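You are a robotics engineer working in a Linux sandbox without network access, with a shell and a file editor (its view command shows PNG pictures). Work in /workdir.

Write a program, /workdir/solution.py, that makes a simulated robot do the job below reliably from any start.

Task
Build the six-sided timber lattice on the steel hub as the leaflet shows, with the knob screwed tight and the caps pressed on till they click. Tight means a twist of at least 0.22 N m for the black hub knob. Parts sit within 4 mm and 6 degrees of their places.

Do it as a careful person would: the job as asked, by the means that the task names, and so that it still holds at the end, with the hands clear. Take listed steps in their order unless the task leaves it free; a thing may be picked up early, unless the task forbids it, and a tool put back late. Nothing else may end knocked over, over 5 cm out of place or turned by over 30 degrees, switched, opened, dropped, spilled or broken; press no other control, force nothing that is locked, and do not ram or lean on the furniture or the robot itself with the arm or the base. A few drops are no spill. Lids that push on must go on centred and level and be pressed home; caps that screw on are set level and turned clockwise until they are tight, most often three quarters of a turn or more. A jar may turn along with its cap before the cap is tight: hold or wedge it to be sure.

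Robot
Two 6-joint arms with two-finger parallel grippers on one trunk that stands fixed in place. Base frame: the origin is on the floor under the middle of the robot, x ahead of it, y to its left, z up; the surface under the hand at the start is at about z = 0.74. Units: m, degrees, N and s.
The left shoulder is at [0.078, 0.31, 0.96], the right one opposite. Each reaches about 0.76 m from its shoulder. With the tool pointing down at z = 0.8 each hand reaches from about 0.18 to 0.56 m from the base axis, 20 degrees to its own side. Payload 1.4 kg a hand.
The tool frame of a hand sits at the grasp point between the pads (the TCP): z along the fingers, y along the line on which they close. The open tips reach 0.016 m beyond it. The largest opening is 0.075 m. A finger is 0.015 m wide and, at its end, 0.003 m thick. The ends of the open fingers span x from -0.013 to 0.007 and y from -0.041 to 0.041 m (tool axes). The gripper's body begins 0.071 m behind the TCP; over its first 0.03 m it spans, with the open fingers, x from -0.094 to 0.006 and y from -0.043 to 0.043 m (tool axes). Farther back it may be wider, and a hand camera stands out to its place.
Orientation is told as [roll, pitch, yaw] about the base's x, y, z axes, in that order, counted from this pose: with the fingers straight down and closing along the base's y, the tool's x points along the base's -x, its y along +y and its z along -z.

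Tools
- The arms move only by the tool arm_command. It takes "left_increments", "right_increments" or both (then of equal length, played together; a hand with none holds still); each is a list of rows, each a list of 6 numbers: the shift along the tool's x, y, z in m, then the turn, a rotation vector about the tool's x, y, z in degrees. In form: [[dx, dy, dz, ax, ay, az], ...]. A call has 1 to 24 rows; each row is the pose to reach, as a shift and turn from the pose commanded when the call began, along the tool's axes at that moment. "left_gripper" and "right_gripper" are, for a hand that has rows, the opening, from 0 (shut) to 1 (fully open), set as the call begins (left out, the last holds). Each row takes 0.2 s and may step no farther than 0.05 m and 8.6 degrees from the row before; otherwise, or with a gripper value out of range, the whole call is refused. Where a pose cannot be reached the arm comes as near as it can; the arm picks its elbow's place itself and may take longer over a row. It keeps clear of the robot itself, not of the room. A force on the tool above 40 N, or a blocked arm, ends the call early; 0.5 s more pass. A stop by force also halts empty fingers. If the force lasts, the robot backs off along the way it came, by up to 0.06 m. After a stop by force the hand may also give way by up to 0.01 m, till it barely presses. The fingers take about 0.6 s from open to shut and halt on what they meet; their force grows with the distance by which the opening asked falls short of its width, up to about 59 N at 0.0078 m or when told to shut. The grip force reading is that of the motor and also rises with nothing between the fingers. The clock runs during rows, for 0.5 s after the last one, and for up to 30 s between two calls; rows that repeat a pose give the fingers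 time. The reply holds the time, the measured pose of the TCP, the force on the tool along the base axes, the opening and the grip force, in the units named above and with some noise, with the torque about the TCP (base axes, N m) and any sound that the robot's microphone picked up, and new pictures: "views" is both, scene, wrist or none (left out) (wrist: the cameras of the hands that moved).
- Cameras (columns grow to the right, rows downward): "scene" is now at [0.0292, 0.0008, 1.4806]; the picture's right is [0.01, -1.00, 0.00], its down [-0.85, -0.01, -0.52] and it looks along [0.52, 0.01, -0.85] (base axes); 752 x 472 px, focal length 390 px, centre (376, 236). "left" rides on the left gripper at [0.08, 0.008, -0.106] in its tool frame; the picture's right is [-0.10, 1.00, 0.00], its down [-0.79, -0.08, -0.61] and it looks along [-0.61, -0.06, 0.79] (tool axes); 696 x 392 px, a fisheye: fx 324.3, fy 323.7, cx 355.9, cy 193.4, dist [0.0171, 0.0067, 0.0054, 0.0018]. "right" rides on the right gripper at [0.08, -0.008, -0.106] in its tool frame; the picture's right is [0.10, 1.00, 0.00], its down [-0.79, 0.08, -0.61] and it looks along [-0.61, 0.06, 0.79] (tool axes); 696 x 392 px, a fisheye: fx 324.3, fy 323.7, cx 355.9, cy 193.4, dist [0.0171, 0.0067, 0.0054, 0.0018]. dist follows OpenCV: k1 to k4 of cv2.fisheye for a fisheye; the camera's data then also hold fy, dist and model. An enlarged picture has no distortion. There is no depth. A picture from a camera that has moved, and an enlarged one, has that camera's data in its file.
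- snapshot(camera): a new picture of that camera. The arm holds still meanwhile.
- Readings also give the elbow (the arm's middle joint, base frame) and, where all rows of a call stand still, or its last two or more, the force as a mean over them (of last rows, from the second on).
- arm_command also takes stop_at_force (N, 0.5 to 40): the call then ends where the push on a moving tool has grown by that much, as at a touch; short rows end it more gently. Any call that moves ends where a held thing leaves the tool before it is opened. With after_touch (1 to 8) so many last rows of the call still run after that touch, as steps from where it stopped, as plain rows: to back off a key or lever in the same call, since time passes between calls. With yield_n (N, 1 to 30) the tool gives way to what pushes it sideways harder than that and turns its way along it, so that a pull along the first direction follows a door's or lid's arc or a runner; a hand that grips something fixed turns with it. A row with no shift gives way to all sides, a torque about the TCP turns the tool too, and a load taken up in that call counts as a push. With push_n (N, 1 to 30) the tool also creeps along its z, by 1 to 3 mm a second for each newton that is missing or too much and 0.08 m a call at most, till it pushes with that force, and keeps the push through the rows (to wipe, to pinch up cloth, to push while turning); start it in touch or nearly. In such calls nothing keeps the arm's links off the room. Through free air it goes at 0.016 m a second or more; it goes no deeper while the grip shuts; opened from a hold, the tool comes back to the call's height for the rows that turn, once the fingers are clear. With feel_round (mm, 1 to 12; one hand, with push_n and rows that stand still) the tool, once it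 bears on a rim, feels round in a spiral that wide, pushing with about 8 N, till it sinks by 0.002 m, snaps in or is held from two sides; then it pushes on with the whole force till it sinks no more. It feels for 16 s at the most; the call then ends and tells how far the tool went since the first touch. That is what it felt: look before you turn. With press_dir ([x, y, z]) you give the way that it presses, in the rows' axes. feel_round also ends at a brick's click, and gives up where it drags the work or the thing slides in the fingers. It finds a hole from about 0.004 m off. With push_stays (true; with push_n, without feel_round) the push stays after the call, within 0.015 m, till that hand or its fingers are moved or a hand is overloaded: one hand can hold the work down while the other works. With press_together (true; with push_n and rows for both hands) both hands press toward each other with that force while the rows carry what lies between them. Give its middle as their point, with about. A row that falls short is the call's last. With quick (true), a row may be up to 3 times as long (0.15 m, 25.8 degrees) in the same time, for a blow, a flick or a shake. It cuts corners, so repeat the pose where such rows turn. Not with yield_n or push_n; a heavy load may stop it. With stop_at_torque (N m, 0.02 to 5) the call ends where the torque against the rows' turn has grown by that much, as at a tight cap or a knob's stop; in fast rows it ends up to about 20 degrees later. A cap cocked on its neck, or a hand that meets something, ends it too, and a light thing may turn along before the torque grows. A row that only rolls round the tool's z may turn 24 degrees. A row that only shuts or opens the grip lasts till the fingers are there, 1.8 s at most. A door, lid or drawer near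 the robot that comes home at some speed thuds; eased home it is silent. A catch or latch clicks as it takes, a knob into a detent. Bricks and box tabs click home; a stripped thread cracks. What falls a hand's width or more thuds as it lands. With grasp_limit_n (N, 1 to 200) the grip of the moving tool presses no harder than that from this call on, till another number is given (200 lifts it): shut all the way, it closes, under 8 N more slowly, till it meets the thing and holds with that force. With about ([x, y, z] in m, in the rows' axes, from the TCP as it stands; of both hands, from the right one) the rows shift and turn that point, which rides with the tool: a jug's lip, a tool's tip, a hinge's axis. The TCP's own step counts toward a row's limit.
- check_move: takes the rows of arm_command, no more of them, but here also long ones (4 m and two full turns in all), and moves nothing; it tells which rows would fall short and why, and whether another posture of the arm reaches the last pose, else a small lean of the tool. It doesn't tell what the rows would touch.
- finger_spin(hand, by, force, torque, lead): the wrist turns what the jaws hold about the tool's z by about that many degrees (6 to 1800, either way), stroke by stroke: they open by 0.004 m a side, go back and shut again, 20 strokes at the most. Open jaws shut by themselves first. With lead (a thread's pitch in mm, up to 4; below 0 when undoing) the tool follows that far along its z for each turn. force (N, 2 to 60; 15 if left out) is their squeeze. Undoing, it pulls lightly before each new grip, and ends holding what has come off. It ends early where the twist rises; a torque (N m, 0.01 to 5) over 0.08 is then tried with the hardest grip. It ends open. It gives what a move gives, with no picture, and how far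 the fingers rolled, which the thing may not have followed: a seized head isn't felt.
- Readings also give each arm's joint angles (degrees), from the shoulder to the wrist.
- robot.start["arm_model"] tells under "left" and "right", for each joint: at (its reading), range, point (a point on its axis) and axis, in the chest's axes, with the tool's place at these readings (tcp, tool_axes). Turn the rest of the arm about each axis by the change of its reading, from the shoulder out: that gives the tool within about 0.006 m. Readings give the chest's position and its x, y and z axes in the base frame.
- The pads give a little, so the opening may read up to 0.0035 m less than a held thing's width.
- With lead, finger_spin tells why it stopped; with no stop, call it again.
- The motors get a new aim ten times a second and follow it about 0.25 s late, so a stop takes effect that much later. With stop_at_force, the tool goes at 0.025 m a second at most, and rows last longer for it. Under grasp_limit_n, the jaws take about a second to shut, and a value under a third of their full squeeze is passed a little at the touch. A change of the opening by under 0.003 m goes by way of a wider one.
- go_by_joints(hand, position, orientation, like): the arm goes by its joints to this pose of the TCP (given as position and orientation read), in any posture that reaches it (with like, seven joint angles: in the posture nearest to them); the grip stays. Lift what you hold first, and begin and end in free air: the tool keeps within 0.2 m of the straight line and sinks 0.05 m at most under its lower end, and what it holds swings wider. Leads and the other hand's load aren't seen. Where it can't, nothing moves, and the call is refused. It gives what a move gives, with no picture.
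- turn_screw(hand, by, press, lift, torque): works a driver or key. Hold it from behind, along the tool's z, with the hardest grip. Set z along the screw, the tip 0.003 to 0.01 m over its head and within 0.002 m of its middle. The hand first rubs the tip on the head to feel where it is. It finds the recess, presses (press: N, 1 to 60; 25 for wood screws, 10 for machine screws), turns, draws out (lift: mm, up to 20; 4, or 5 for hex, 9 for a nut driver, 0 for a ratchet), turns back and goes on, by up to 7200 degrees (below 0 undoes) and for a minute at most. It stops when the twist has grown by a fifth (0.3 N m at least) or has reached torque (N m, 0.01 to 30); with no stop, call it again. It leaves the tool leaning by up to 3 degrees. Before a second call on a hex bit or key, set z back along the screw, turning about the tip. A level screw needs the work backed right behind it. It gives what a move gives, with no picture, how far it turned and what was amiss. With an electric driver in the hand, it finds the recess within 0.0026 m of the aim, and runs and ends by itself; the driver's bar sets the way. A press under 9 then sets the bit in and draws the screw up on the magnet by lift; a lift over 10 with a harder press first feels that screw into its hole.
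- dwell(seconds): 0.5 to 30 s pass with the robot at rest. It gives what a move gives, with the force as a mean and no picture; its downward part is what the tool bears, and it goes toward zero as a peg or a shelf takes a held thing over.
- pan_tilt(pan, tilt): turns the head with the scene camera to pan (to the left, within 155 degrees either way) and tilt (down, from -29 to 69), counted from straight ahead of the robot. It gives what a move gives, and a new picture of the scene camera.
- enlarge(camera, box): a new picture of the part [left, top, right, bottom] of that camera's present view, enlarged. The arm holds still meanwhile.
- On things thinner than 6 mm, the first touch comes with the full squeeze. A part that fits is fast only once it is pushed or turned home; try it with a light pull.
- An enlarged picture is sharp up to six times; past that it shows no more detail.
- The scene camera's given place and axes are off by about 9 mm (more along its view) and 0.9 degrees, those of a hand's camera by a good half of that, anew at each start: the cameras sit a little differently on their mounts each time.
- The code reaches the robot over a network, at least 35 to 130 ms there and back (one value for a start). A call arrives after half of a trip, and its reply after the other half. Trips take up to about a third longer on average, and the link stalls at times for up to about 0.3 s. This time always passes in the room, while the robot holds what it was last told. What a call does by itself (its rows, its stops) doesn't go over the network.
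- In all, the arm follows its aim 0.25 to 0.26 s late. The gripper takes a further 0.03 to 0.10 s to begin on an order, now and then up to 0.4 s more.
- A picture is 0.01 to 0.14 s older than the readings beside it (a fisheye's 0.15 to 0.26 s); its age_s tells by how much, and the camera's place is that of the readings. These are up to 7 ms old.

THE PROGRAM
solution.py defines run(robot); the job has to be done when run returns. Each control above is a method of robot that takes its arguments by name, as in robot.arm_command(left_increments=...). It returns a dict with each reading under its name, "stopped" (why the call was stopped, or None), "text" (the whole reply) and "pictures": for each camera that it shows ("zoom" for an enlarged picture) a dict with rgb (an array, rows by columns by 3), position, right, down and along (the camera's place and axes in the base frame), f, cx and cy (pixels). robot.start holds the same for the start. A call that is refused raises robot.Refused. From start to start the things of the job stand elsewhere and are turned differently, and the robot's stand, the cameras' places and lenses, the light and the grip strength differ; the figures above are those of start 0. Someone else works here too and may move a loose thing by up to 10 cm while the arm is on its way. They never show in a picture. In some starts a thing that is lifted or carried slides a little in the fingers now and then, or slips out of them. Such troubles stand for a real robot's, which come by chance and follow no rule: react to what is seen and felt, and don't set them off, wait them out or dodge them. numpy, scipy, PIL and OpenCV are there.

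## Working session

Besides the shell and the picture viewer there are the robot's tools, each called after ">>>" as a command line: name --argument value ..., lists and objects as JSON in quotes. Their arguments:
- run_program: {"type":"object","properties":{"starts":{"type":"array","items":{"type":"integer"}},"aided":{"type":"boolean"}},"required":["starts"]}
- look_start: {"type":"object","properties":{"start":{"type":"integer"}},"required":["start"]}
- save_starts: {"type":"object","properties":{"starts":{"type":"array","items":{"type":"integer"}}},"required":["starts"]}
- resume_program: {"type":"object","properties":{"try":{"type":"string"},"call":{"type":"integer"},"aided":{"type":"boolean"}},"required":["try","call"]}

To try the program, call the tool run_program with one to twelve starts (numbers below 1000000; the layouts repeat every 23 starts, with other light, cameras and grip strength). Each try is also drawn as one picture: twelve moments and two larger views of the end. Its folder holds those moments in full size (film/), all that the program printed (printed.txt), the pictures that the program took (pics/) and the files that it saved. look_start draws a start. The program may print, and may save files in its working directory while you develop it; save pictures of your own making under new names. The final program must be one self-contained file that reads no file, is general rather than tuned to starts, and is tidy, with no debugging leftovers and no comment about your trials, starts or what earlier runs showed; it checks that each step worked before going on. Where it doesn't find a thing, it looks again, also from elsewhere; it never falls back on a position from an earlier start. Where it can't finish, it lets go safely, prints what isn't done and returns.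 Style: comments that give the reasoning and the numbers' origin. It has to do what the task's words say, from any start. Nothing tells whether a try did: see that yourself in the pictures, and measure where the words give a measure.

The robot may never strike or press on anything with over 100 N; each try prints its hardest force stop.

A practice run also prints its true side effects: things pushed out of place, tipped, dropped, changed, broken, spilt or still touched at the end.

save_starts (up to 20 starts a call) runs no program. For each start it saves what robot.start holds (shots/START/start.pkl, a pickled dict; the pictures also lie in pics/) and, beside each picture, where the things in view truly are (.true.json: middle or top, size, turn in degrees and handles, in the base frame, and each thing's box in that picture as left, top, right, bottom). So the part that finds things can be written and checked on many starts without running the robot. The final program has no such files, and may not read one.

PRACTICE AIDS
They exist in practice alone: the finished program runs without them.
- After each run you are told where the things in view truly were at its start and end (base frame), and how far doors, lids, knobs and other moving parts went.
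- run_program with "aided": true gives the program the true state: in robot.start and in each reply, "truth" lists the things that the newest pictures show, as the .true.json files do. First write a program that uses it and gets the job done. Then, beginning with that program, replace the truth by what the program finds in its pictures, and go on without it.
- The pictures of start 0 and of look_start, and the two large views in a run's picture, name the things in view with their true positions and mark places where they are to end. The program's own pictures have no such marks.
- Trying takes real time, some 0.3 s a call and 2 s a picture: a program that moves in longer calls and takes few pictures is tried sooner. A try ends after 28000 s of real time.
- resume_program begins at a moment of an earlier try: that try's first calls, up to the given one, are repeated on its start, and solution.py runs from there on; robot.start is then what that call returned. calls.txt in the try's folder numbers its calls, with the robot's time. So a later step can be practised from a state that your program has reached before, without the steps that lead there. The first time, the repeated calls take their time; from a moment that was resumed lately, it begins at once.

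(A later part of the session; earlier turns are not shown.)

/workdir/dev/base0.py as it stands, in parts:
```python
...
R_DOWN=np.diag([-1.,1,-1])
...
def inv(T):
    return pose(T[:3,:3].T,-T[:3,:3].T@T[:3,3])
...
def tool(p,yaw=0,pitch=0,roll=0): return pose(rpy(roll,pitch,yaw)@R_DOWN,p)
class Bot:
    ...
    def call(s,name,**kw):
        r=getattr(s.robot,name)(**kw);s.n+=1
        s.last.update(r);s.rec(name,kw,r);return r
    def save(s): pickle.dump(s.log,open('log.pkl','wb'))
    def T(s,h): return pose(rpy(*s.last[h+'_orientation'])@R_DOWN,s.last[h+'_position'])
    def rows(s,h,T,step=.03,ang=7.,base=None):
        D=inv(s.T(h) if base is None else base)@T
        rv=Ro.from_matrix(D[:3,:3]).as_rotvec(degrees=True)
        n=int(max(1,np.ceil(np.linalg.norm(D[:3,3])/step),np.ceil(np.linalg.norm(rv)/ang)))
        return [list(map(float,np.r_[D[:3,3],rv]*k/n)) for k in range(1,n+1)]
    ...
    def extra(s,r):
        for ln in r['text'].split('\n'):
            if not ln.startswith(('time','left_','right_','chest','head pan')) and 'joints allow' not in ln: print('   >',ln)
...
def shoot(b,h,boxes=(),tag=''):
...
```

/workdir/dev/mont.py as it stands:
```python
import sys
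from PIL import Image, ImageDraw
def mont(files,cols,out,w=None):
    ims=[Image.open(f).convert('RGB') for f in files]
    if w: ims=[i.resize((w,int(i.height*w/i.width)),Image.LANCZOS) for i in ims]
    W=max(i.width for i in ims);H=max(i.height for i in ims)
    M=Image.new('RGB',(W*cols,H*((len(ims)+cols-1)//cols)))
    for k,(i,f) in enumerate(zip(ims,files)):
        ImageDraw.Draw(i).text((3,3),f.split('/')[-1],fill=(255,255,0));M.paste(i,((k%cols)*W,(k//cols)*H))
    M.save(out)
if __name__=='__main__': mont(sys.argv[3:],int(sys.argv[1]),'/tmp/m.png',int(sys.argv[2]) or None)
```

>>> run_program --starts '[1,2,4]' --aided true

```text
start 1: the program ran to its end; ended at 41 s after 53 calls; force stops 0; side effects: none; picture: runs/007_start1/film.png
truly, at the start (base frame, m): steel hub middle [0.37, 0.112, 0.76], turned 160.0 degrees; dark spoke middle [0.385, 0.256, 0.77], turned -11.0 degrees; dark spoke middle [0.325, 0.432, 0.77], turned 86.0 degrees; dark spoke middle [0.708, 0.408, 0.77], turned 179.0 degrees; dark spoke middle [0.405, 0.368, 0.77], turned -117.0 degrees; dark spoke middle [0.547, 0.32, 0.77], turned 17.0 degrees; dark spoke middle [0.595, 0.507, 0.77], turned 70.0 degrees; pale lath middle [0.552, 0.0, 0.745], turned 176.0 degrees; pale lath middle [0.275, -0.127, 0.745], turned -97.0 degrees; pale lath middle [0.359, -0.079, 0.745], turned -96.0 degrees; pale lath middle [0.421, -0.167, 0.745], turned -93.0 degrees; pale lath middle [0.562, -0.165, 0.745], turned -138.0 degrees; pale lath middle [0.58, -0.325, 0.745], turned 172.0 degrees; orange pin cap middle [0.277, 0.594, 0.748], turned -1.0 degrees; orange pin cap middle [0.23, 0.353, 0.748], turned 93.0 degrees; orange pin cap middle [0.33, 0.583, 0.748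], turned 102.0 degrees
truly, at the end (base frame, m): steel hub middle [0.288, 0.071, 0.76], turned 124.0 degrees; dark spoke middle [0.385, 0.256, 0.77], turned -11.0 degrees; dark spoke middle [0.325, 0.432, 0.77], turned 86.0 degrees; dark spoke middle [0.708, 0.408, 0.77], turned 179.0 degrees; dark spoke middle [0.405, 0.368, 0.77], turned -117.0 degrees; dark spoke middle [0.547, 0.32, 0.77], turned 17.0 degrees; dark spoke middle [0.595, 0.507, 0.77], turned 70.0 degrees; pale lath middle [0.552, 0.0, 0.745], turned 176.0 degrees; pale lath middle [0.275, -0.127, 0.745], turned -97.0 degrees; pale lath middle [0.359, -0.079, 0.745], turned -96.0 degrees; pale lath middle [0.421, -0.167, 0.745], turned -93.0 degrees; pale lath middle [0.562, -0.165, 0.745], turned -138.0 degrees; pale lath middle [0.58, -0.325, 0.745], turned 172.0 degrees; orange pin cap middle [0.277, 0.594, 0.748], turned -1.0 degrees; orange pin cap middle [0.23, 0.353, 0.748], turned 93.0 degrees; orange pin cap middle [0.33, 0.583, 0.748], turned 102.0 degrees
wall 1797877969.3051138
refused it found no way there; nothing moved
refused it found no way there; nothing moved
0.1 0 0 left hand would fall short: row 10, 11, 12, 13, 14, 15 (row 10: the arm would meet the robot's body; short by 0.008 m and 0.0 degrees; no clear posture reaches the last pose from here)
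0.1 -70 0 left hand would fall short: row 9, 10, 11, 12, 13, 14, 15 (row 9: the arm would meet the robot's body; short by 0.013 m and 0.0 degrees; no clear posture reaches the last pose from here)
0.1 0 -30 left hand would fall short: row 5, 6, 7, 8, 9, 10, 11, 12, 13, 14, 15 (row 5: the arm would meet the robot's body; short by 0.022 m and 0.0 degrees; no clear posture reaches the last pose from here)
0.3 0 0 left hand would fall short: row 9, 10, 11, 12, 13, 14, 15 (row 9: the arm would meet the robot's body; short by 0.005 m and 0.0 degrees; no clear posture reaches the last pose from here)
0.3 -70 0 left hand would fall short: row 9, 10, 11, 12, 13, 14, 15 (row 9: the arm would meet the robot's body; short by 0.009 m and 0.0 degrees; no clear posture reaches the last pose from here)
0.3 0 -30 left hand would fall short: row 4, 5, 6, 7, 8, 9, 10, 11, 12, 13, 14, 15 (row 4: the arm would meet the robot's body; short by 0.014 m and 0.0 degrees; no clear posture reaches the last pose from here)
0.45 0 0 left hand would fall short: row 11, 12, 13, 14, 15 (row 11: the arm would meet the robot's body; short by 0.006 m and 0.0 degrees; no clear posture reaches the last pose from here)
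0.45 -70 0 left hand would fall short: row 9, 10, 11, 12, 13, 14, 15 (row 9: the arm would meet the robot's body; short by 0.004 m and 0.0 degrees; no clear posture reaches the last pose from here)
0.45 0 -30 left hand would fall short: row 4, 5, 6, 7, 8, 9, 10, 11, 12, 13, 14, 15 (row 4: the arm would meet the robot's body; short by 0.011 m and 0.0 degrees; no clear posture reaches the last pose from here)
50  t 38.9 [0.3399, 0.0401, 0.7571] [-1.6, -1.0, -20.1] F [1.0, 2.5, 0.3] M [0.03, -0.04, -0.04] op 0.0001 39.5 None
wall 1797878051.196942 81.89182925224304

start 2: the program ran to its end; ended at 23 s after 32 calls; force stops 0; side effects: none; picture: runs/007_start2/film.png
truly, at the start (base frame, m): steel hub middle [0.511, 0.044, 0.76], turned -1.0 degrees; dark spoke middle [0.365, 0.483, 0.77], turned 39.0 degrees; dark spoke middle [0.255, 0.065, 0.77], turned 66.0 degrees; dark spoke middle [0.519, 0.47, 0.77], turned 56.0 degrees; dark spoke middle [0.753, 0.257, 0.77], turned 106.0 degrees; dark spoke middle [0.41, 0.289, 0.77], turned -47.0 degrees; dark spoke middle [0.288, 0.258, 0.77], turned 77.0 degrees; pale lath middle [0.269, -0.312, 0.745], turned -98.0 degrees; pale lath middle [0.363, -0.162, 0.745], turned 116.0 degrees; pale lath middle [0.509, -0.178, 0.745], turned -99.0 degrees; pale lath middle [0.236, -0.112, 0.745], turned -90.0 degrees; pale lath middle [0.563, -0.395, 0.745], turned 30.0 degrees; pale lath middle [0.426, -0.358, 0.745], turned -103.0 degrees; orange pin cap middle [0.23, 0.225, 0.748], turned -50.0 degrees; orange pin cap middle [0.23, 0.164, 0.748], turned -88.0 degrees; orange pin cap middle [0.55, 0.264, 0.748], turned 103.0 degrees
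truly, at the end (base frame, m): steel hub middle [0.511, 0.044, 0.76], turned -1.0 degrees; dark spoke middle [0.365, 0.483, 0.77], turned 39.0 degrees; dark spoke middle [0.255, 0.065, 0.77], turned 66.0 degrees; dark spoke middle [0.519, 0.47, 0.77], turned 56.0 degrees; dark spoke middle [0.753, 0.257, 0.77], turned 106.0 degrees; dark spoke middle [0.41, 0.289, 0.77], turned -47.0 degrees; dark spoke middle [0.288, 0.258, 0.77], turned 77.0 degrees; pale lath middle [0.269, -0.312, 0.745], turned -98.0 degrees; pale lath middle [0.363, -0.162, 0.745], turned 116.0 degrees; pale lath middle [0.509, -0.178, 0.745], turned -99.0 degrees; pale lath middle [0.236, -0.112, 0.745], turned -90.0 degrees; pale lath middle [0.563, -0.395, 0.745], turned 30.0 degrees; pale lath middle [0.426, -0.358, 0.745], turned -103.0 degrees; orange pin cap middle [0.23, 0.225, 0.748], turned -50.0 degrees; orange pin cap middle [0.23, 0.164, 0.748], turned -88.0 degrees; orange pin cap middle [0.55, 0.264, 0.748], turned 103.0 degrees
wall 1797877968.9127078
wall 1797878023.5404127 54.627705812454224

start 4: the program ran to its end; ended at 25 s after 32 calls; force stops 0; side effects: none; picture: runs/007_start4/film.png
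truly, at the start (base frame, m): steel hub middle [0.511, 0.047, 0.76], turned -18.0 degrees; dark spoke middle [0.476, 0.547, 0.77], turned -65.0 degrees; dark spoke middle [0.559, 0.208, 0.77], turned -136.0 degrees; dark spoke middle [0.411, 0.393, 0.77], turned -26.0 degrees; dark spoke middle [0.444, 0.308, 0.77], turned -179.0 degrees; dark spoke middle [0.67, -0.035, 0.77], turned -89.0 degrees; dark spoke middle [0.726, 0.369, 0.77], turned -150.0 degrees; pale lath middle [0.368, -0.025, 0.745], turned 96.0 degrees; pale lath middle [0.459, -0.316, 0.745], turned -74.0 degrees; pale lath middle [0.444, -0.119, 0.745], turned -82.0 degrees; pale lath middle [0.546, -0.476, 0.745], turned -105.0 degrees; pale lath middle [0.563, -0.284, 0.745], turned -91.0 degrees; pale lath middle [0.675, -0.26, 0.745], turned -123.0 degrees; orange pin cap middle [0.557, 0.346, 0.748], turned 35.0 degrees; orange pin cap middle [0.526, 0.397, 0.748], turned -38.0 degrees; orange pin cap middle [0.583, 0.431, 0.748], turned 119.0 degrees
truly, at the end (base frame, m): steel hub middle [0.511, 0.047, 0.76], turned -18.0 degrees; dark spoke middle [0.476, 0.547, 0.77], turned -65.0 degrees; dark spoke middle [0.559, 0.208, 0.77], turned -136.0 degrees; dark spoke middle [0.411, 0.393, 0.77], turned -26.0 degrees; dark spoke middle [0.444, 0.308, 0.77], turned -179.0 degrees; dark spoke middle [0.67, -0.035, 0.77], turned -89.0 degrees; dark spoke middle [0.726, 0.369, 0.77], turned -150.0 degrees; pale lath middle [0.368, -0.025, 0.745], turned 96.0 degrees; pale lath middle [0.459, -0.316, 0.745], turned -74.0 degrees; pale lath middle [0.444, -0.119, 0.745], turned -82.0 degrees; pale lath middle [0.546, -0.476, 0.745], turned -105.0 degrees; pale lath middle [0.563, -0.284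, 0.745], turned -91.0 degrees; pale lath middle [0.675, -0.26, 0.745], turned -123.0 degrees; orange pin cap middle [0.557, 0.346, 0.748], turned 35.0 degrees; orange pin cap middle [0.526, 0.397, 0.748], turned -38.0 degrees; orange pin cap middle [0.583, 0.431, 0.748], turned 119.0 degrees
wall 1797877969.250232
wall 1797878028.7530122 59.50278091430664
```

```bash
cd /workdir; ls runs/007_start1/*.png; python3 dev/mont.py 2 752 runs/007_start1/v008_0.png runs/007_start1/v009_0.png runs/007_start1/v009_1.png runs/007_start2/v008_0.png
```

```text
runs/007_start1/film.png
runs/007_start1/v000_0.png
runs/007_start1/v000_1.png
runs/007_start1/v001_0.png
runs/007_start1/v001_1.png
runs/007_start1/v002_0.png
runs/007_start1/v002_1.png
runs/007_start1/v003_0.png
runs/007_start1/v003_1.png
runs/007_start1/v004_0.png
runs/007_start1/v004_1.png
runs/007_start1/v005_0.png
runs/007_start1/v005_1.png
runs/007_start1/v006_0.png
runs/007_start1/v006_1.png
runs/007_start1/v007_0.png
runs/007_start1/v007_1.png
runs/007_start1/v008_0.png
runs/007_start1/v009_0.png
runs/007_start1/v009_1.png
```

View /tmp/m.png

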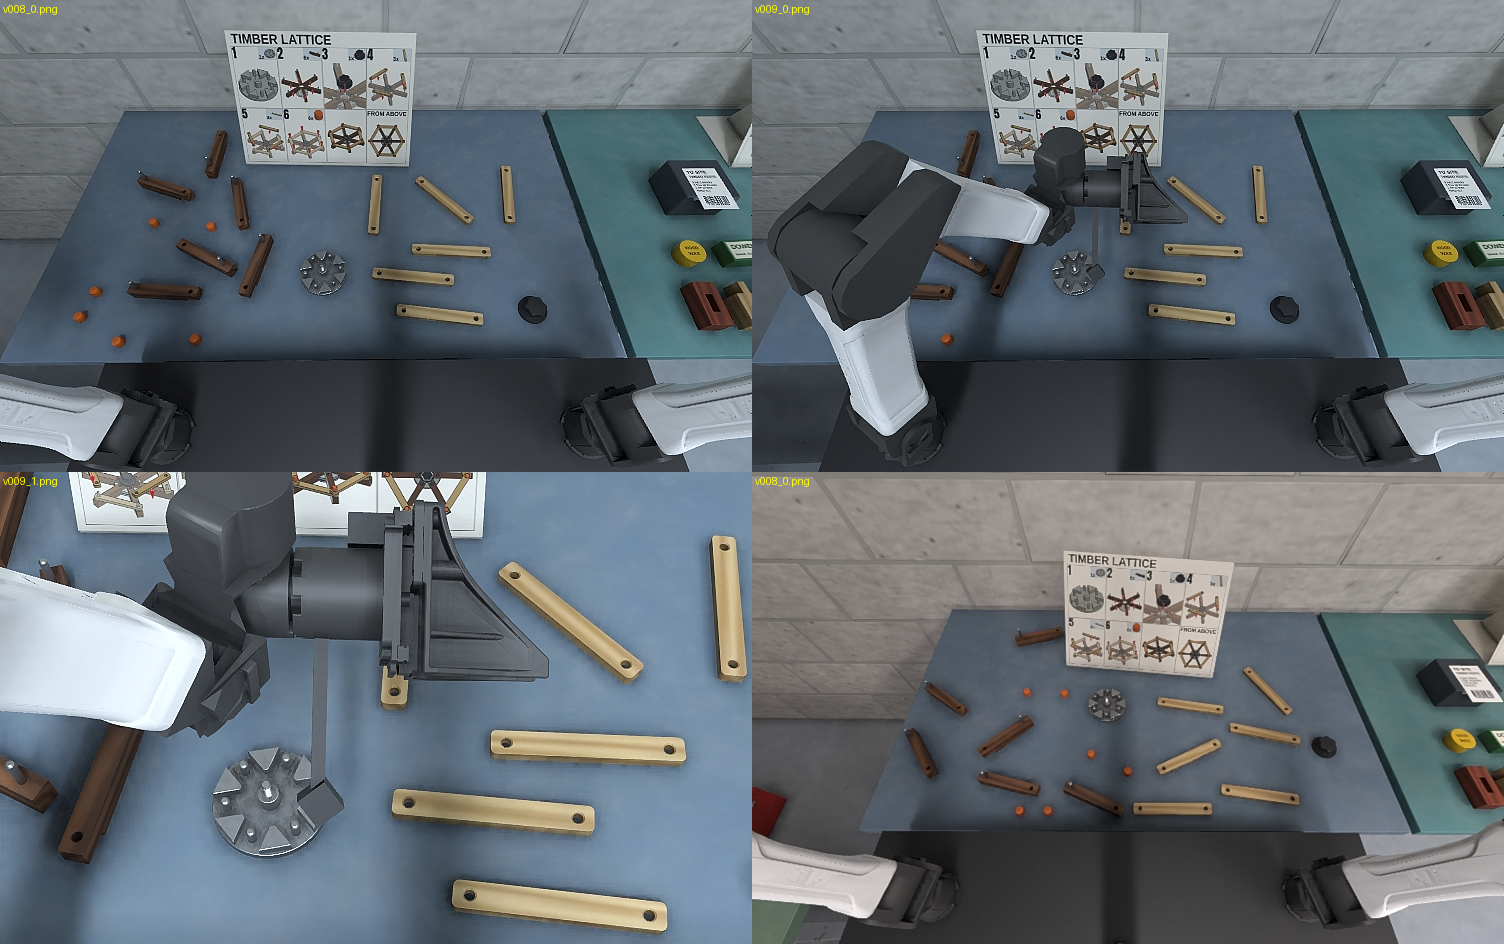

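View /workdir/runs/007_start1/film.png

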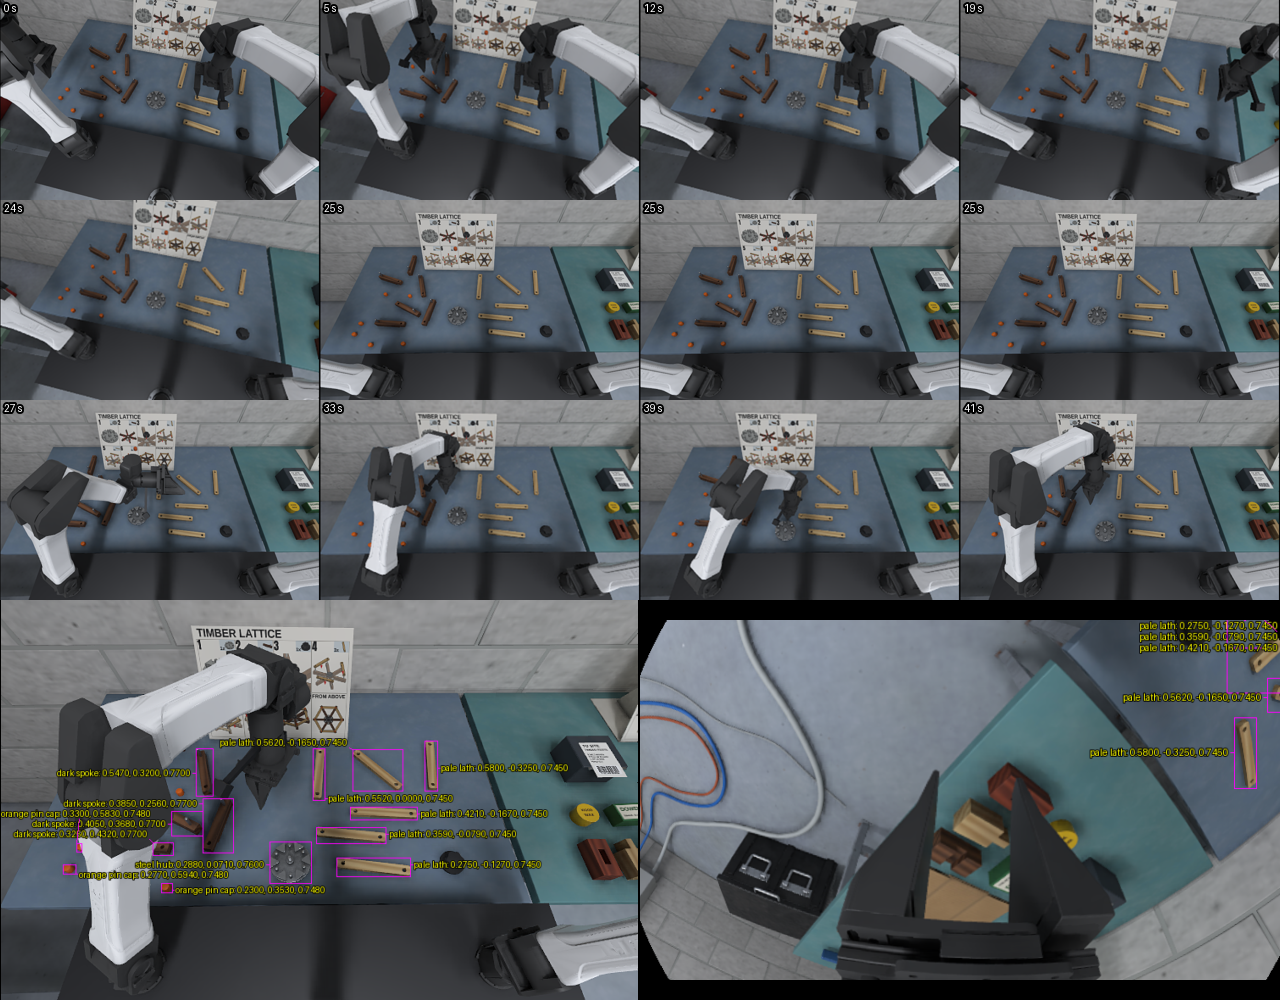

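```bash
cd /workdir; cat > dev/e5.py <<'E'
def run(robot):
    import re
    b=Bot(robot);t0=time.time();rng=np.random.default_rng(int(abs(robot.start['pictures']['scene']['f'])*100));probe=[]
    def gbj(h,T):
        o=Ro.from_matrix(T[:3,:3]@R_DOWN).as_euler('xyz',degrees=True)
        try: r=b.call('go_by_joints',hand=h,position=list(map(float,T[:3,3])),orientation=list(map(float,o)));b.extra(r);return True
        except robot.Refused as e: print('refused',e);return False
    try:
        for h,s in(('left',1),('right',-1)):
            for g,T in((1,tool([.36,s*.3,.93],0)),(.4,tool([.40,s*.12,.88],-s*60,-10))):
                gbj(h,T)
                b.call('arm_command',**{h+'_increments':[[0]*6]*4,h+'_gripper':g})
                shoot(b,h,[(206,110,506,380)],'f%.2f'%g)
            base=tool([.36,s*.3,.85],0);gbj(h,base)
            for i in range(30):
                y=s*rng.uniform(-.15,.6);z=rng.choice([.757,.77,.8,.85,.9]);az=np.degrees(np.arctan2(y-s*.3,.2))
                yaw=az+rng.uniform(-95,95);pitch=rng.choice([0,0,rng.uniform(-35,25)]);rows=[];Ts=[]
                for x in np.arange(.38,.07,-.02):
                    Ts.append(tool([x,y,z],yaw,pitch));D=inv(base)@Ts[-1];rows.append([float(a) for a in np.r_[D[:3,3],Ro.from_matrix(D[:3,:3]).as_rotvec(degrees=True)]])
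                try: probe.append((h,Ts,b.call('check_move',**{h+'_increments':rows})['text']))
                except robot.Refused as e: pass
            gbj(h,tool([.12,s*.58,1.0],s*60))
        p=b.call('pan_tilt',pan=0,tilt=58)['pictures']['scene']
        d=np.array([.15,0,.74])-p['position'];r1=int(p['cy']+p['f']*(d@p['down'])/(d@p['along']))
        shoot(b,'scene',[(x,y,x+252,y+158) for y in(r1-314,r1-158) for x in(0,250,500)],'park')
    finally: b.save();pickle.dump(probe,open('probe.pkl','wb'));print('wall',time.time()-t0)
E
cat dev/base0.py dev/e5.py > solution.py
```

```text
(no output)
```

>>> run_program --starts '[0,1,2,3,4,5,6,7,8,9,10,11]' --aided true

```text
start 0: the program ran to its end; ended at 31 s after 88 calls; force stops 0; side effects: none; picture: runs/008_start0/film.png
truly, at the start (base frame, m): steel hub middle [0.461, -0.095, 0.76], turned -84.0 degrees; dark spoke middle [0.339, 0.239, 0.77], turned -99.0 degrees; dark spoke middle [0.431, 0.28, 0.77], turned -78.0 degrees; dark spoke middle [0.593, 0.428, 0.77], turned 87.0 degrees; dark spoke middle [0.518, 0.06, 0.77], turned 179.0 degrees; dark spoke middle [0.819, 0.215, 0.77], turned -145.0 degrees; dark spoke middle [0.457, 0.43, 0.77], turned -129.0 degrees; pale lath middle [0.427, -0.362, 0.745], turned -74.0 degrees; pale lath middle [0.672, -0.326, 0.745], turned -44.0 degrees; pale lath middle [0.371, -0.559, 0.745], turned 112.0 degrees; pale lath middle [0.575, -0.443, 0.745], turned -168.0 degrees; pale lath middle [0.412, -0.202, 0.745], turned -174.0 degrees; pale lath middle [0.619, -0.131, 0.745], turned 39.0 degrees; orange pin cap middle [0.362, 0.443, 0.748], turned -111.0 degrees; orange pin cap middle [0.366, 0.363, 0.748], turned -169.0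 degrees; orange pin cap middle [0.722, 0.274, 0.748], turned -153.0 degrees
truly, at the end (base frame, m): steel hub middle [0.461, -0.095, 0.76], turned -84.0 degrees; dark spoke middle [0.339, 0.239, 0.77], turned -99.0 degrees; dark spoke middle [0.431, 0.28, 0.77], turned -78.0 degrees; dark spoke middle [0.593, 0.428, 0.77], turned 87.0 degrees; dark spoke middle [0.518, 0.06, 0.77], turned 179.0 degrees; dark spoke middle [0.819, 0.215, 0.77], turned -145.0 degrees; dark spoke middle [0.457, 0.43, 0.77], turned -129.0 degrees; pale lath middle [0.427, -0.362, 0.745], turned -74.0 degrees; pale lath middle [0.672, -0.326, 0.745], turned -44.0 degrees; pale lath middle [0.371, -0.559, 0.745], turned 112.0 degrees; pale lath middle [0.575, -0.443, 0.745], turned -168.0 degrees; pale lath middle [0.412, -0.202, 0.745], turned -174.0 degrees; pale lath middle [0.619, -0.131, 0.745], turned 39.0 degrees; orange pin cap middle [0.362, 0.443, 0.748], turned -111.0 degrees; orange pin cap middle [0.366, 0.363, 0.748], turned -169.0 degrees; orange pin cap middle [0.722, 0.274, 0.748], turned -153.0 degrees
wall 85.22975063323975

start 1: the program ran to its end; ended at 28 s after 88 calls; force stops 0; side effects: none; picture: runs/008_start1/film.png
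truly, at the start (base frame, m): steel hub middle [0.37, 0.112, 0.76], turned 160.0 degrees; dark spoke middle [0.385, 0.256, 0.77], turned -11.0 degrees; dark spoke middle [0.325, 0.432, 0.77], turned 86.0 degrees; dark spoke middle [0.708, 0.408, 0.77], turned 179.0 degrees; dark spoke middle [0.405, 0.368, 0.77], turned -117.0 degrees; dark spoke middle [0.547, 0.32, 0.77], turned 17.0 degrees; dark spoke middle [0.595, 0.507, 0.77], turned 70.0 degrees; pale lath middle [0.552, 0.0, 0.745], turned 176.0 degrees; pale lath middle [0.275, -0.127, 0.745], turned -97.0 degrees; pale lath middle [0.359, -0.079, 0.745], turned -96.0 degrees; pale lath middle [0.421, -0.167, 0.745], turned -93.0 degrees; pale lath middle [0.562, -0.165, 0.745], turned -138.0 degrees; pale lath middle [0.58, -0.325, 0.745], turned 172.0 degrees; orange pin cap middle [0.277, 0.594, 0.748], turned -1.0 degrees; orange pin cap middle [0.23, 0.353, 0.748], turned 93.0 degrees; orange pin cap middle [0.33, 0.583, 0.748], turned 102.0 degrees
truly, at the end (base frame, m): steel hub middle [0.37, 0.112, 0.76], turned 160.0 degrees; dark spoke middle [0.385, 0.256, 0.77], turned -11.0 degrees; dark spoke middle [0.325, 0.432, 0.77], turned 86.0 degrees; dark spoke middle [0.708, 0.408, 0.77], turned 179.0 degrees; dark spoke middle [0.405, 0.368, 0.77], turned -117.0 degrees; dark spoke middle [0.547, 0.32, 0.77], turned 17.0 degrees; dark spoke middle [0.595, 0.507, 0.77], turned 70.0 degrees; pale lath middle [0.552, 0.0, 0.745], turned 176.0 degrees; pale lath middle [0.275, -0.127, 0.745], turned -97.0 degrees; pale lath middle [0.359, -0.079, 0.745], turned -96.0 degrees; pale lath middle [0.421, -0.167, 0.745], turned -93.0 degrees; pale lath middle [0.562, -0.165, 0.745], turned -138.0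 degrees; pale lath middle [0.58, -0.325, 0.745], turned 172.0 degrees; orange pin cap middle [0.277, 0.594, 0.748], turned -1.0 degrees; orange pin cap middle [0.23, 0.353, 0.748], turned 93.0 degrees; orange pin cap middle [0.33, 0.583, 0.748], turned 102.0 degrees
wall 83.94663381576538

start 2: the program ran to its end; ended at 22 s after 88 calls; force stops 0; side effects: none; picture: runs/008_start2/film.png
truly, at the start (base frame, m): steel hub middle [0.511, 0.044, 0.76], turned -1.0 degrees; dark spoke middle [0.365, 0.483, 0.77], turned 39.0 degrees; dark spoke middle [0.255, 0.065, 0.77], turned 66.0 degrees; dark spoke middle [0.519, 0.47, 0.77], turned 56.0 degrees; dark spoke middle [0.753, 0.257, 0.77], turned 106.0 degrees; dark spoke middle [0.41, 0.289, 0.77], turned -47.0 degrees; dark spoke middle [0.288, 0.258, 0.77], turned 77.0 degrees; pale lath middle [0.269, -0.312, 0.745], turned -98.0 degrees; pale lath middle [0.363, -0.162, 0.745], turned 116.0 degrees; pale lath middle [0.509, -0.178, 0.745], turned -99.0 degrees; pale lath middle [0.236, -0.112, 0.745], turned -90.0 degrees; pale lath middle [0.563, -0.395, 0.745], turned 30.0 degrees; pale lath middle [0.426, -0.358, 0.745], turned -103.0 degrees; orange pin cap middle [0.23, 0.225, 0.748], turned -50.0 degrees; orange pin cap middle [0.23, 0.164, 0.748], turned -88.0 degrees; orange pin cap middle [0.55, 0.264, 0.748], turned 103.0 degrees
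truly, at the end (base frame, m): steel hub middle [0.511, 0.044, 0.76], turned -1.0 degrees; dark spoke middle [0.365, 0.483, 0.77], turned 39.0 degrees; dark spoke middle [0.255, 0.065, 0.77], turned 66.0 degrees; dark spoke middle [0.519, 0.47, 0.77], turned 56.0 degrees; dark spoke middle [0.753, 0.257, 0.77], turned 106.0 degrees; dark spoke middle [0.41, 0.289, 0.77], turned -47.0 degrees; dark spoke middle [0.288, 0.258, 0.77], turned 77.0 degrees; pale lath middle [0.269, -0.312, 0.745], turned -98.0 degrees; pale lath middle [0.363, -0.162, 0.745], turned 116.0 degrees; pale lath middle [0.509, -0.178, 0.745], turned -99.0 degrees; pale lath middle [0.236, -0.112, 0.745], turned -90.0 degrees; pale lath middle [0.563, -0.395, 0.745], turned 30.0 degrees; pale lath middle [0.426, -0.358, 0.745], turned -103.0 degrees; orange pin cap middle [0.23, 0.225, 0.748], turned -50.0 degrees; orange pin cap middle [0.23, 0.164, 0.748], turned -88.0 degrees; orange pin cap middle [0.55, 0.264, 0.748], turned 103.0 degrees
wall 82.84395384788513

start 3: the program ran to its end; ended at 23 s after 88 calls; force stops 0; side effects: none; picture: runs/008_start3/film.png
truly, at the start (base frame, m): steel hub middle [0.433, 0.226, 0.76], turned -9.0 degrees; dark spoke middle [0.25, 0.382, 0.77], turned -78.0 degrees; dark spoke middle [0.326, 0.486, 0.77], turned 82.0 degrees; dark spoke middle [0.258, 0.133, 0.77], turned 98.0 degrees; dark spoke middle [0.476, 0.38, 0.77], turned 96.0 degrees; dark spoke middle [0.572, 0.146, 0.77], turned -107.0 degrees; dark spoke middle [0.538, 0.609, 0.77], turned -133.0 degrees; pale lath middle [0.424, -0.022, 0.745], turned 98.0 degrees; pale lath middle [0.328, -0.183, 0.745], turned 90.0 degrees; pale lath middle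 [0.399, -0.223, 0.745], turned -92.0 degrees; pale lath middle [0.301, -0.009, 0.745], turned 155.0 degrees; pale lath middle [0.545, -0.041, 0.745], turned 149.0 degrees; pale lath middle [0.523, -0.183, 0.745], turned -7.0 degrees; orange pin cap middle [0.334, 0.305, 0.748], turned 164.0 degrees; orange pin cap middle [0.562, 0.449, 0.748], turned -63.0 degrees; orange pin cap middle [0.481, 0.487, 0.748], turned 28.0 degrees
truly, at the end (base frame, m): steel hub middle [0.433, 0.226, 0.76], turned -9.0 degrees; dark spoke middle [0.25, 0.382, 0.77], turned -78.0 degrees; dark spoke middle [0.326, 0.486, 0.77], turned 82.0 degrees; dark spoke middle [0.258, 0.133, 0.77], turned 98.0 degrees; dark spoke middle [0.476, 0.38, 0.77], turned 96.0 degrees; dark spoke middle [0.572, 0.146, 0.77], turned -107.0 degrees; dark spoke middle [0.538, 0.609, 0.77], turned -133.0 degrees; pale lath middle [0.424, -0.022, 0.745], turned 98.0 degrees; pale lath middle [0.328, -0.183, 0.745], turned 90.0 degrees; pale lath middle [0.399, -0.223, 0.745], turned -92.0 degrees; pale lath middle [0.301, -0.009, 0.745], turned 155.0 degrees; pale lath middle [0.545, -0.041, 0.745], turned 149.0 degrees; pale lath middle [0.523, -0.183, 0.745], turned -7.0 degrees; orange pin cap middle [0.334, 0.305, 0.748], turned 164.0 degrees; orange pin cap middle [0.562, 0.449, 0.748], turned -63.0 degrees; orange pin cap middle [0.481, 0.487, 0.748], turned 28.0 degrees
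wall 74.64357256889343

start 4: the program ran to its end; ended at 28 s after 88 calls; force stops 0; side effects: none; picture: runs/008_start4/film.png
truly, at the start (base frame, m): steel hub middle [0.511, 0.047, 0.76], turned -18.0 degrees; dark spoke middle [0.476, 0.547, 0.77], turned -65.0 degrees; dark spoke middle [0.559, 0.208, 0.77], turned -136.0 degrees; dark spoke middle [0.411, 0.393, 0.77], turned -26.0 degrees; dark spoke middle [0.444, 0.308, 0.77], turned -179.0 degrees; dark spoke middle [0.67, -0.035, 0.77], turned -89.0 degrees; dark spoke middle [0.726, 0.369, 0.77], turned -150.0 degrees; pale lath middle [0.368, -0.025, 0.745], turned 96.0 degrees; pale lath middle [0.459, -0.316, 0.745], turned -74.0 degrees; pale lath middle [0.444, -0.119, 0.745], turned -82.0 degrees; pale lath middle [0.546, -0.476, 0.745], turned -105.0 degrees; pale lath middle [0.563, -0.284, 0.745], turned -91.0 degrees; pale lath middle [0.675, -0.26, 0.745], turned -123.0 degrees; orange pin cap middle [0.557, 0.346, 0.748], turned 35.0 degrees; orange pin cap middle [0.526, 0.397, 0.748], turned -38.0 degrees; orange pin cap middle [0.583, 0.431, 0.748], turned 119.0 degrees
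truly, at the end (base frame, m): steel hub middle [0.511, 0.047, 0.76], turned -18.0 degrees; dark spoke middle [0.476, 0.547, 0.77], turned -65.0 degrees; dark spoke middle [0.559, 0.208, 0.77], turned -136.0 degrees; dark spoke middle [0.411, 0.393, 0.77], turned -26.0 degrees; dark spoke middle [0.444, 0.308, 0.77], turned -179.0 degrees; dark spoke middle [0.67, -0.035, 0.77], turned -89.0 degrees; dark spoke middle [0.726, 0.369, 0.77], turned -150.0 degrees; pale lath middle [0.368, -0.025, 0.745], turned 96.0 degrees; pale lath middle [0.459, -0.316, 0.745], turned -74.0 degrees; pale lath middle [0.444, -0.119, 0.745], turned -82.0 degrees; pale lath middle [0.546, -0.476, 0.745], turned -105.0 degrees; pale lath middle [0.563, -0.284, 0.745], turned -91.0 degrees; pale lath middle [0.675, -0.26, 0.745], turned -123.0 degrees; orange pin cap middle [0.557, 0.346, 0.748], turned 35.0 degrees; orange pin cap middle [0.526, 0.397, 0.748], turned -38.0 degrees; orange pin cap middle [0.583, 0.431, 0.748], turned 119.0 degrees
wall 87.04594445228577

start 5: the program ran to its end; ended at 23 s after 88 calls; force stops 0; side effects: none; picture: runs/008_start5/film.png
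truly, at the start (base frame, m): steel hub middle [0.267, 0.1, 0.76], turned -39.0 degrees; dark spoke middle [0.288, 0.416, 0.77], turned -83.0 degrees; dark spoke middle [0.474, 0.548, 0.77], turned 124.0 degrees; dark spoke middle [0.352, 0.712, 0.77], turned -4.0 degrees; dark spoke middle [0.275, 0.275, 0.77], turned -162.0 degrees; dark spoke middle [0.535, 0.72, 0.77], turned 147.0 degrees; dark spoke middle [0.429, 0.229, 0.77], turned -147.0 degrees; pale lath middle [0.389, -0.286, 0.745], turned 8.0 degrees; pale lath middle [0.386, 0.061, 0.745], turned -91.0 degrees; pale lath middle [0.442, -0.218, 0.745], turned 0.0 degrees; pale lath middle [0.43, -0.005, 0.745], turned -90.0 degrees; pale lath middle [0.531, 0.246, 0.745], turned 90.0 degrees; pale lath middle [0.563, -0.097, 0.745], turned -153.0 degrees; orange pin cap middle [0.312, 0.558, 0.748], turned -138.0 degrees; orange pin cap middle [0.242, 0.556, 0.748], turned 146.0 degrees; orange pin cap middle [0.356, 0.519, 0.748], turned 24.0 degrees
truly, at the end (base frame, m): steel hub middle [0.267, 0.1, 0.76], turned -39.0 degrees; dark spoke middle [0.288, 0.416, 0.77], turned -83.0 degrees; dark spoke middle [0.474, 0.548, 0.77], turned 124.0 degrees; dark spoke middle [0.352, 0.712, 0.77], turned -4.0 degrees; dark spoke middle [0.275, 0.275, 0.77], turned -162.0 degrees; dark spoke middle [0.535, 0.72, 0.77], turned 147.0 degrees; dark spoke middle [0.429, 0.229, 0.77], turned -147.0 degrees; pale lath middle [0.389, -0.286, 0.745], turned 8.0 degrees; pale lath middle [0.386, 0.061, 0.745], turned -91.0 degrees; pale lath middle [0.442, -0.218, 0.745], turned 0.0 degrees; pale lath middle [0.43, -0.005, 0.745], turned -90.0 degrees; pale lath middle [0.531, 0.246, 0.745], turned 90.0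 degrees; pale lath middle [0.563, -0.097, 0.745], turned -153.0 degrees; orange pin cap middle [0.312, 0.558, 0.748], turned -138.0 degrees; orange pin cap middle [0.242, 0.556, 0.748], turned 146.0 degrees; orange pin cap middle [0.356, 0.519, 0.748], turned 24.0 degrees
wall 77.10471820831299

start 6: the program ran to its end; ended at 22 s after 88 calls; force stops 0; side effects: none; picture: runs/008_start6/film.png
truly, at the start (base frame, m): steel hub middle [0.415, 0.12, 0.76], turned -90.0 degrees; dark spoke middle [0.308, 0.382, 0.77], turned 115.0 degrees; dark spoke middle [0.28, 0.118, 0.77], turned -2.0 degrees; dark spoke middle [0.629, 0.513, 0.77], turned 143.0 degrees; dark spoke middle [0.353, 0.553, 0.77], turned 129.0 degrees; dark spoke middle [0.559, 0.186, 0.77], turned -21.0 degrees; dark spoke middle [0.656, 0.413, 0.77], turned -10.0 degrees; pale lath middle [0.235, -0.151, 0.745], turned -87.0 degrees; pale lath middle [0.384, -0.175, 0.745], turned -168.0 degrees; pale lath middle [0.375, -0.383, 0.745], turned -89.0 degrees; pale lath middle [0.438, -0.071, 0.745], turned -1.0 degrees; pale lath middle [0.673, -0.221, 0.745], turned 74.0 degrees; pale lath middle [0.579, -0.19, 0.745], turned -77.0 degrees; orange pin cap middle [0.235, 0.247, 0.748], turned -142.0 degrees; orange pin cap middle [0.514, 0.393, 0.748], turned 94.0 degrees; orange pin cap middle [0.544, 0.661, 0.748], turned -58.0 degrees
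truly, at the end (base frame, m): steel hub middle [0.415, 0.12, 0.76], turned -90.0 degrees; dark spoke middle [0.308, 0.382, 0.77], turned 115.0 degrees; dark spoke middle [0.28, 0.118, 0.77], turned -2.0 degrees; dark spoke middle [0.629, 0.513, 0.77], turned 143.0 degrees; dark spoke middle [0.353, 0.553, 0.77], turned 129.0 degrees; dark spoke middle [0.559, 0.186, 0.77], turned -21.0 degrees; dark spoke middle [0.656, 0.413, 0.77], turned -10.0 degrees; pale lath middle [0.235, -0.151, 0.745], turned -87.0 degrees; pale lath middle [0.384, -0.175, 0.745], turned -168.0 degrees; pale lath middle [0.375, -0.383, 0.745], turned -89.0 degrees; pale lath middle [0.438, -0.071, 0.745], turned -1.0 degrees; pale lath middle [0.673, -0.221, 0.745], turned 74.0 degrees; pale lath middle [0.579, -0.19, 0.745], turned -77.0 degrees; orange pin cap middle [0.235, 0.247, 0.748], turned -142.0 degrees; orange pin cap middle [0.514, 0.393, 0.748], turned 94.0 degrees; orange pin cap middle [0.544, 0.661, 0.748], turned -58.0 degrees
wall 85.59947204589844

start 7: the program ran to its end; ended at 23 s after 88 calls; force stops 0; side effects: none; picture: runs/008_start7/film.png
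truly, at the start (base frame, m): steel hub middle [0.455, 0.138, 0.76], turned 96.0 degrees; dark spoke middle [0.326, 0.309, 0.77], turned -127.0 degrees; dark spoke middle [0.301, 0.564, 0.77], turned -64.0 degrees; dark spoke middle [0.303, 0.157, 0.77], turned -59.0 degrees; dark spoke middle [0.435, 0.567, 0.77], turned 48.0 degrees; dark spoke middle [0.656, 0.511, 0.77], turned 67.0 degrees; dark spoke middle [0.53, 0.311, 0.77], turned -102.0 degrees; pale lath middle [0.357, -0.083, 0.745], turned 102.0 degrees; pale lath middle [0.443, -0.309, 0.745], turned -12.0 degrees; pale lath middle [0.471, -0.153, 0.745], turned 84.0 degrees; pale lath middle [0.703, -0.143, 0.745], turned -175.0 degrees; pale lath middle [0.56, -0.174, 0.745], turned -89.0 degrees; pale lath middle [0.535, 0.039, 0.745], turned -173.0 degrees; orange pin cap middle [0.408, 0.659, 0.748], turned 117.0 degrees; orange pin cap middle [0.409, 0.368, 0.748], turned -40.0 degrees; orange pin cap middle [0.566, 0.556, 0.748], turned 7.0 degrees
truly, at the end (base frame, m): steel hub middle [0.455, 0.138, 0.76], turned 96.0 degrees; dark spoke middle [0.326, 0.309, 0.77], turned -127.0 degrees; dark spoke middle [0.301, 0.564, 0.77], turned -64.0 degrees; dark spoke middle [0.303, 0.157, 0.77], turned -59.0 degrees; dark spoke middle [0.435, 0.567, 0.77], turned 48.0 degrees; dark spoke middle [0.656, 0.511, 0.77], turned 67.0 degrees; dark spoke middle [0.53, 0.311, 0.77], turned -102.0 degrees; pale lath middle [0.357, -0.083, 0.745], turned 102.0 degrees; pale lath middle [0.443, -0.309, 0.745], turned -12.0 degrees; pale lath middle [0.471, -0.153, 0.745], turned 84.0 degrees; pale lath middle [0.703, -0.143, 0.745], turned -175.0 degrees; pale lath middle [0.56, -0.174, 0.745],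 turned -89.0 degrees; pale lath middle [0.535, 0.039, 0.745], turned -173.0 degrees; orange pin cap middle [0.408, 0.659, 0.748], turned 117.0 degrees; orange pin cap middle [0.409, 0.368, 0.748], turned -40.0 degrees; orange pin cap middle [0.566, 0.556, 0.748], turned 7.0 degrees
wall 72.39768576622009

start 8: the program ran to its end; ended at 21 s after 88 calls; force stops 0; side effects: none; picture: runs/008_start8/film.png
truly, at the start (base frame, m): steel hub middle [0.453, 0.02, 0.76], turned -126.0 degrees; dark spoke middle [0.317, 0.045, 0.77], turned 75.0 degrees; dark spoke middle [0.578, 0.343, 0.77], turned 17.0 degrees; dark spoke middle [0.427, 0.213, 0.77], turned -97.0 degrees; dark spoke middle [0.366, 0.286, 0.77], turned 84.0 degrees; dark spoke middle [0.551, 0.12, 0.77], turned 0.0 degrees; dark spoke middle [0.567, 0.241, 0.77], turned 17.0 degrees; pale lath middle [0.501, -0.395, 0.745], turned -22.0 degrees; pale lath middle [0.304, -0.386, 0.745], turned -93.0 degrees; pale lath middle [0.35, -0.202, 0.745], turned -136.0 degrees; pale lath middle [0.486, -0.189, 0.745], turned -84.0 degrees; pale lath middle [0.582, -0.207, 0.745], turned 63.0 degrees; pale lath middle [0.717, -0.426, 0.745], turned 117.0 degrees; orange pin cap middle [0.441, 0.361, 0.748], turned -35.0 degrees; orange pin cap middle [0.293, 0.351, 0.748], turned -131.0 degrees; orange pin cap middle [0.34, 0.447, 0.748], turned -104.0 degrees
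truly, at the end (base frame, m): steel hub middle [0.453, 0.02, 0.76], turned -126.0 degrees; dark spoke middle [0.317, 0.045, 0.77], turned 75.0 degrees; dark spoke middle [0.578, 0.343, 0.77], turned 17.0 degrees; dark spoke middle [0.427, 0.213, 0.77], turned -97.0 degrees; dark spoke middle [0.366, 0.286, 0.77], turned 84.0 degrees; dark spoke middle [0.551, 0.12, 0.77], turned 0.0 degrees; dark spoke middle [0.567, 0.241, 0.77], turned 17.0 degrees; pale lath middle [0.501, -0.395, 0.745], turned -22.0 degrees; pale lath middle [0.304, -0.386, 0.745], turned -93.0 degrees; pale lath middle [0.35, -0.202, 0.745], turned -136.0 degrees; pale lath middle [0.486, -0.189, 0.745], turned -84.0 degrees; pale lath middle [0.582, -0.207, 0.745], turned 63.0 degrees; pale lath middle [0.717, -0.426, 0.745], turned 117.0 degrees; orange pin cap middle [0.441, 0.361, 0.748], turned -35.0 degrees; orange pin cap middle [0.293, 0.351, 0.748], turned -131.0 degrees; orange pin cap middle [0.34, 0.447, 0.748], turned -104.0 degrees
wall 70.36375784873962

start 9: the program ran to its end; ended at 22 s after 88 calls; force stops 0; side effects: none; picture: runs/008_start9/film.png
truly, at the start (base frame, m): steel hub middle [0.446, -0.272, 0.76], turned -99.0 degrees; dark spoke middle [0.285, 0.202, 0.77], turned 101.0 degrees; dark spoke middle [0.517, -0.13, 0.77], turned -165.0 degrees; dark spoke middle [0.428, 0.114, 0.77], turned 99.0 degrees; dark spoke middle [0.519, 0.271, 0.77], turned -127.0 degrees; dark spoke middle [0.756, 0.307, 0.77], turned -62.0 degrees; dark spoke middle [0.574, -0.001, 0.77], turned 36.0 degrees; pale lath middle [0.548, -0.459, 0.745], turned -85.0 degrees; pale lath middle [0.628, -0.419, 0.745], turned 91.0 degrees; pale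 lath middle [0.328, -0.156, 0.745], turned -104.0 degrees; pale lath middle [0.482, -0.488, 0.745], turned -91.0 degrees; pale lath middle [0.381, -0.438, 0.745], turned 108.0 degrees; pale lath middle [0.625, -0.214, 0.745], turned -96.0 degrees; orange pin cap middle [0.529, 0.08, 0.748], turned -94.0 degrees; orange pin cap middle [0.324, 0.0, 0.748], turned 150.0 degrees; orange pin cap middle [0.435, 0.241, 0.748], turned -1.0 degrees
truly, at the end (base frame, m): steel hub middle [0.446, -0.272, 0.76], turned -99.0 degrees; dark spoke middle [0.285, 0.202, 0.77], turned 101.0 degrees; dark spoke middle [0.517, -0.13, 0.77], turned -165.0 degrees; dark spoke middle [0.428, 0.114, 0.77], turned 99.0 degrees; dark spoke middle [0.519, 0.271, 0.77], turned -127.0 degrees; dark spoke middle [0.756, 0.307, 0.77], turned -62.0 degrees; dark spoke middle [0.574, -0.001, 0.77], turned 36.0 degrees; pale lath middle [0.548, -0.459, 0.745], turned -85.0 degrees; pale lath middle [0.628, -0.419, 0.745], turned 91.0 degrees; pale lath middle [0.328, -0.156, 0.745], turned -104.0 degrees; pale lath middle [0.482, -0.488, 0.745], turned -91.0 degrees; pale lath middle [0.381, -0.438, 0.745], turned 108.0 degrees; pale lath middle [0.625, -0.214, 0.745], turned -96.0 degrees; orange pin cap middle [0.529, 0.08, 0.748], turned -94.0 degrees; orange pin cap middle [0.324, 0.0, 0.748], turned 150.0 degrees; orange pin cap middle [0.435, 0.241, 0.748], turned -1.0 degrees
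wall 81.57825779914856

start 10: the program ran to its end; ended at 28 s after 88 calls; force stops 0; side effects: none; picture: runs/008_start10/film.png
truly, at the start (base frame, m): steel hub middle [0.517, 0.082, 0.76], turned 87.0 degrees; dark spoke middle [0.291, 0.262, 0.77], turned -85.0 degrees; dark spoke middle [0.372, 0.303, 0.77], turned 103.0 degrees; dark spoke middle [0.504, 0.494, 0.77], turned -27.0 degrees; dark spoke middle [0.719, 0.432, 0.77], turned 91.0 degrees; dark spoke middle [0.497, 0.301, 0.77], turned 29.0 degrees; dark spoke middle [0.637, 0.248, 0.77], turned 83.0 degrees; pale lath middle [0.389, -0.047, 0.745], turned 71.0 degrees; pale lath middle [0.315, -0.256, 0.745], turned 98.0 degrees; pale lath middle [0.579, -0.125, 0.745], turned -64.0 degrees; pale lath middle [0.309, 0.016, 0.745], turned 88.0 degrees; pale lath middle [0.47, -0.289, 0.745], turned -144.0 degrees; pale lath middle [0.67, -0.327, 0.745], turned 117.0 degrees; orange pin cap middle [0.371, 0.155, 0.748], turned -110.0 degrees; orange pin cap middle [0.456, 0.181, 0.748], turned -157.0 degrees; orange pin cap middle [0.345, 0.458, 0.748], turned 111.0 degrees
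truly, at the end (base frame, m): steel hub middle [0.517, 0.082, 0.76], turned 87.0 degrees; dark spoke middle [0.291, 0.262, 0.77], turned -85.0 degrees; dark spoke middle [0.372, 0.303, 0.77], turned 103.0 degrees; dark spoke middle [0.504, 0.494, 0.77], turned -27.0 degrees; dark spoke middle [0.719, 0.432, 0.77], turned 91.0 degrees; dark spoke middle [0.497, 0.301, 0.77], turned 29.0 degrees; dark spoke middle [0.637, 0.248, 0.77], turned 83.0 degrees; pale lath middle [0.389, -0.047, 0.745], turned 71.0 degrees; pale lath middle [0.315, -0.256, 0.745], turned 98.0 degrees; pale lath middle [0.579, -0.125, 0.745], turned -64.0 degrees; pale lath middle [0.309, 0.016, 0.745], turned 88.0 degrees; pale lath middle [0.47, -0.289, 0.745], turned -144.0 degrees; pale lath middle [0.67, -0.327, 0.745], turned 117.0 degrees; orange pin cap middle [0.371, 0.155, 0.748], turned -110.0 degrees; orange pin cap middle [0.456, 0.181, 0.748], turned -157.0 degrees; orange pin cap middle [0.345, 0.458, 0.748], turned 111.0 degrees
wall 83.709725856781

start 11: the program ran to its end; ended at 24 s after 88 calls; force stops 0; side effects: none; picture: runs/008_start11/film.png
truly, at the start (base frame, m): steel hub middle [0.561, -0.091, 0.76], turned -166.0 degrees; dark spoke middle [0.233, 0.186, 0.77], turned 106.0 degrees; dark spoke middle [0.432, 0.219, 0.77], turned -92.0 degrees; dark spoke middle [0.366, 0.356, 0.77], turned -95.0 degrees; dark spoke middle [0.299, 0.478, 0.77], turned -70.0 degrees; dark spoke middle [0.508, 0.12, 0.77], turned -107.0 degrees; dark spoke middle [0.544, 0.324, 0.77], turned 35.0 degrees; pale lath middle [0.304, -0.334, 0.745], turned 124.0 degrees; pale lath middle [0.36, -0.123, 0.745], turned -6.0 degrees; pale lath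 middle [0.324, 0.016, 0.745], turned 170.0 degrees; pale lath middle [0.638, -0.332, 0.745], turned 79.0 degrees; pale lath middle [0.51, -0.318, 0.745], turned -90.0 degrees; pale lath middle [0.581, -0.294, 0.745], turned -90.0 degrees; orange pin cap middle [0.429, 0.462, 0.748], turned -122.0 degrees; orange pin cap middle [0.534, 0.408, 0.748], turned 116.0 degrees; orange pin cap middle [0.305, 0.345, 0.748], turned -28.0 degrees
truly, at the end (base frame, m): steel hub middle [0.561, -0.091, 0.76], turned -166.0 degrees; dark spoke middle [0.233, 0.186, 0.77], turned 106.0 degrees; dark spoke middle [0.432, 0.219, 0.77], turned -92.0 degrees; dark spoke middle [0.366, 0.356, 0.77], turned -95.0 degrees; dark spoke middle [0.299, 0.478, 0.77], turned -70.0 degrees; dark spoke middle [0.508, 0.12, 0.77], turned -107.0 degrees; dark spoke middle [0.544, 0.324, 0.77], turned 35.0 degrees; pale lath middle [0.304, -0.334, 0.745], turned 124.0 degrees; pale lath middle [0.36, -0.123, 0.745], turned -6.0 degrees; pale lath middle [0.324, 0.016, 0.745], turned 170.0 degrees; pale lath middle [0.638, -0.332, 0.745], turned 79.0 degrees; pale lath middle [0.51, -0.318, 0.745], turned -90.0 degrees; pale lath middle [0.581, -0.294, 0.745], turned -90.0 degrees; orange pin cap middle [0.429, 0.462, 0.748], turned -122.0 degrees; orange pin cap middle [0.534, 0.408, 0.748], turned 116.0 degrees; orange pin cap middle [0.305, 0.345, 0.748], turned -28.0 degrees
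wall 81.62991452217102
```

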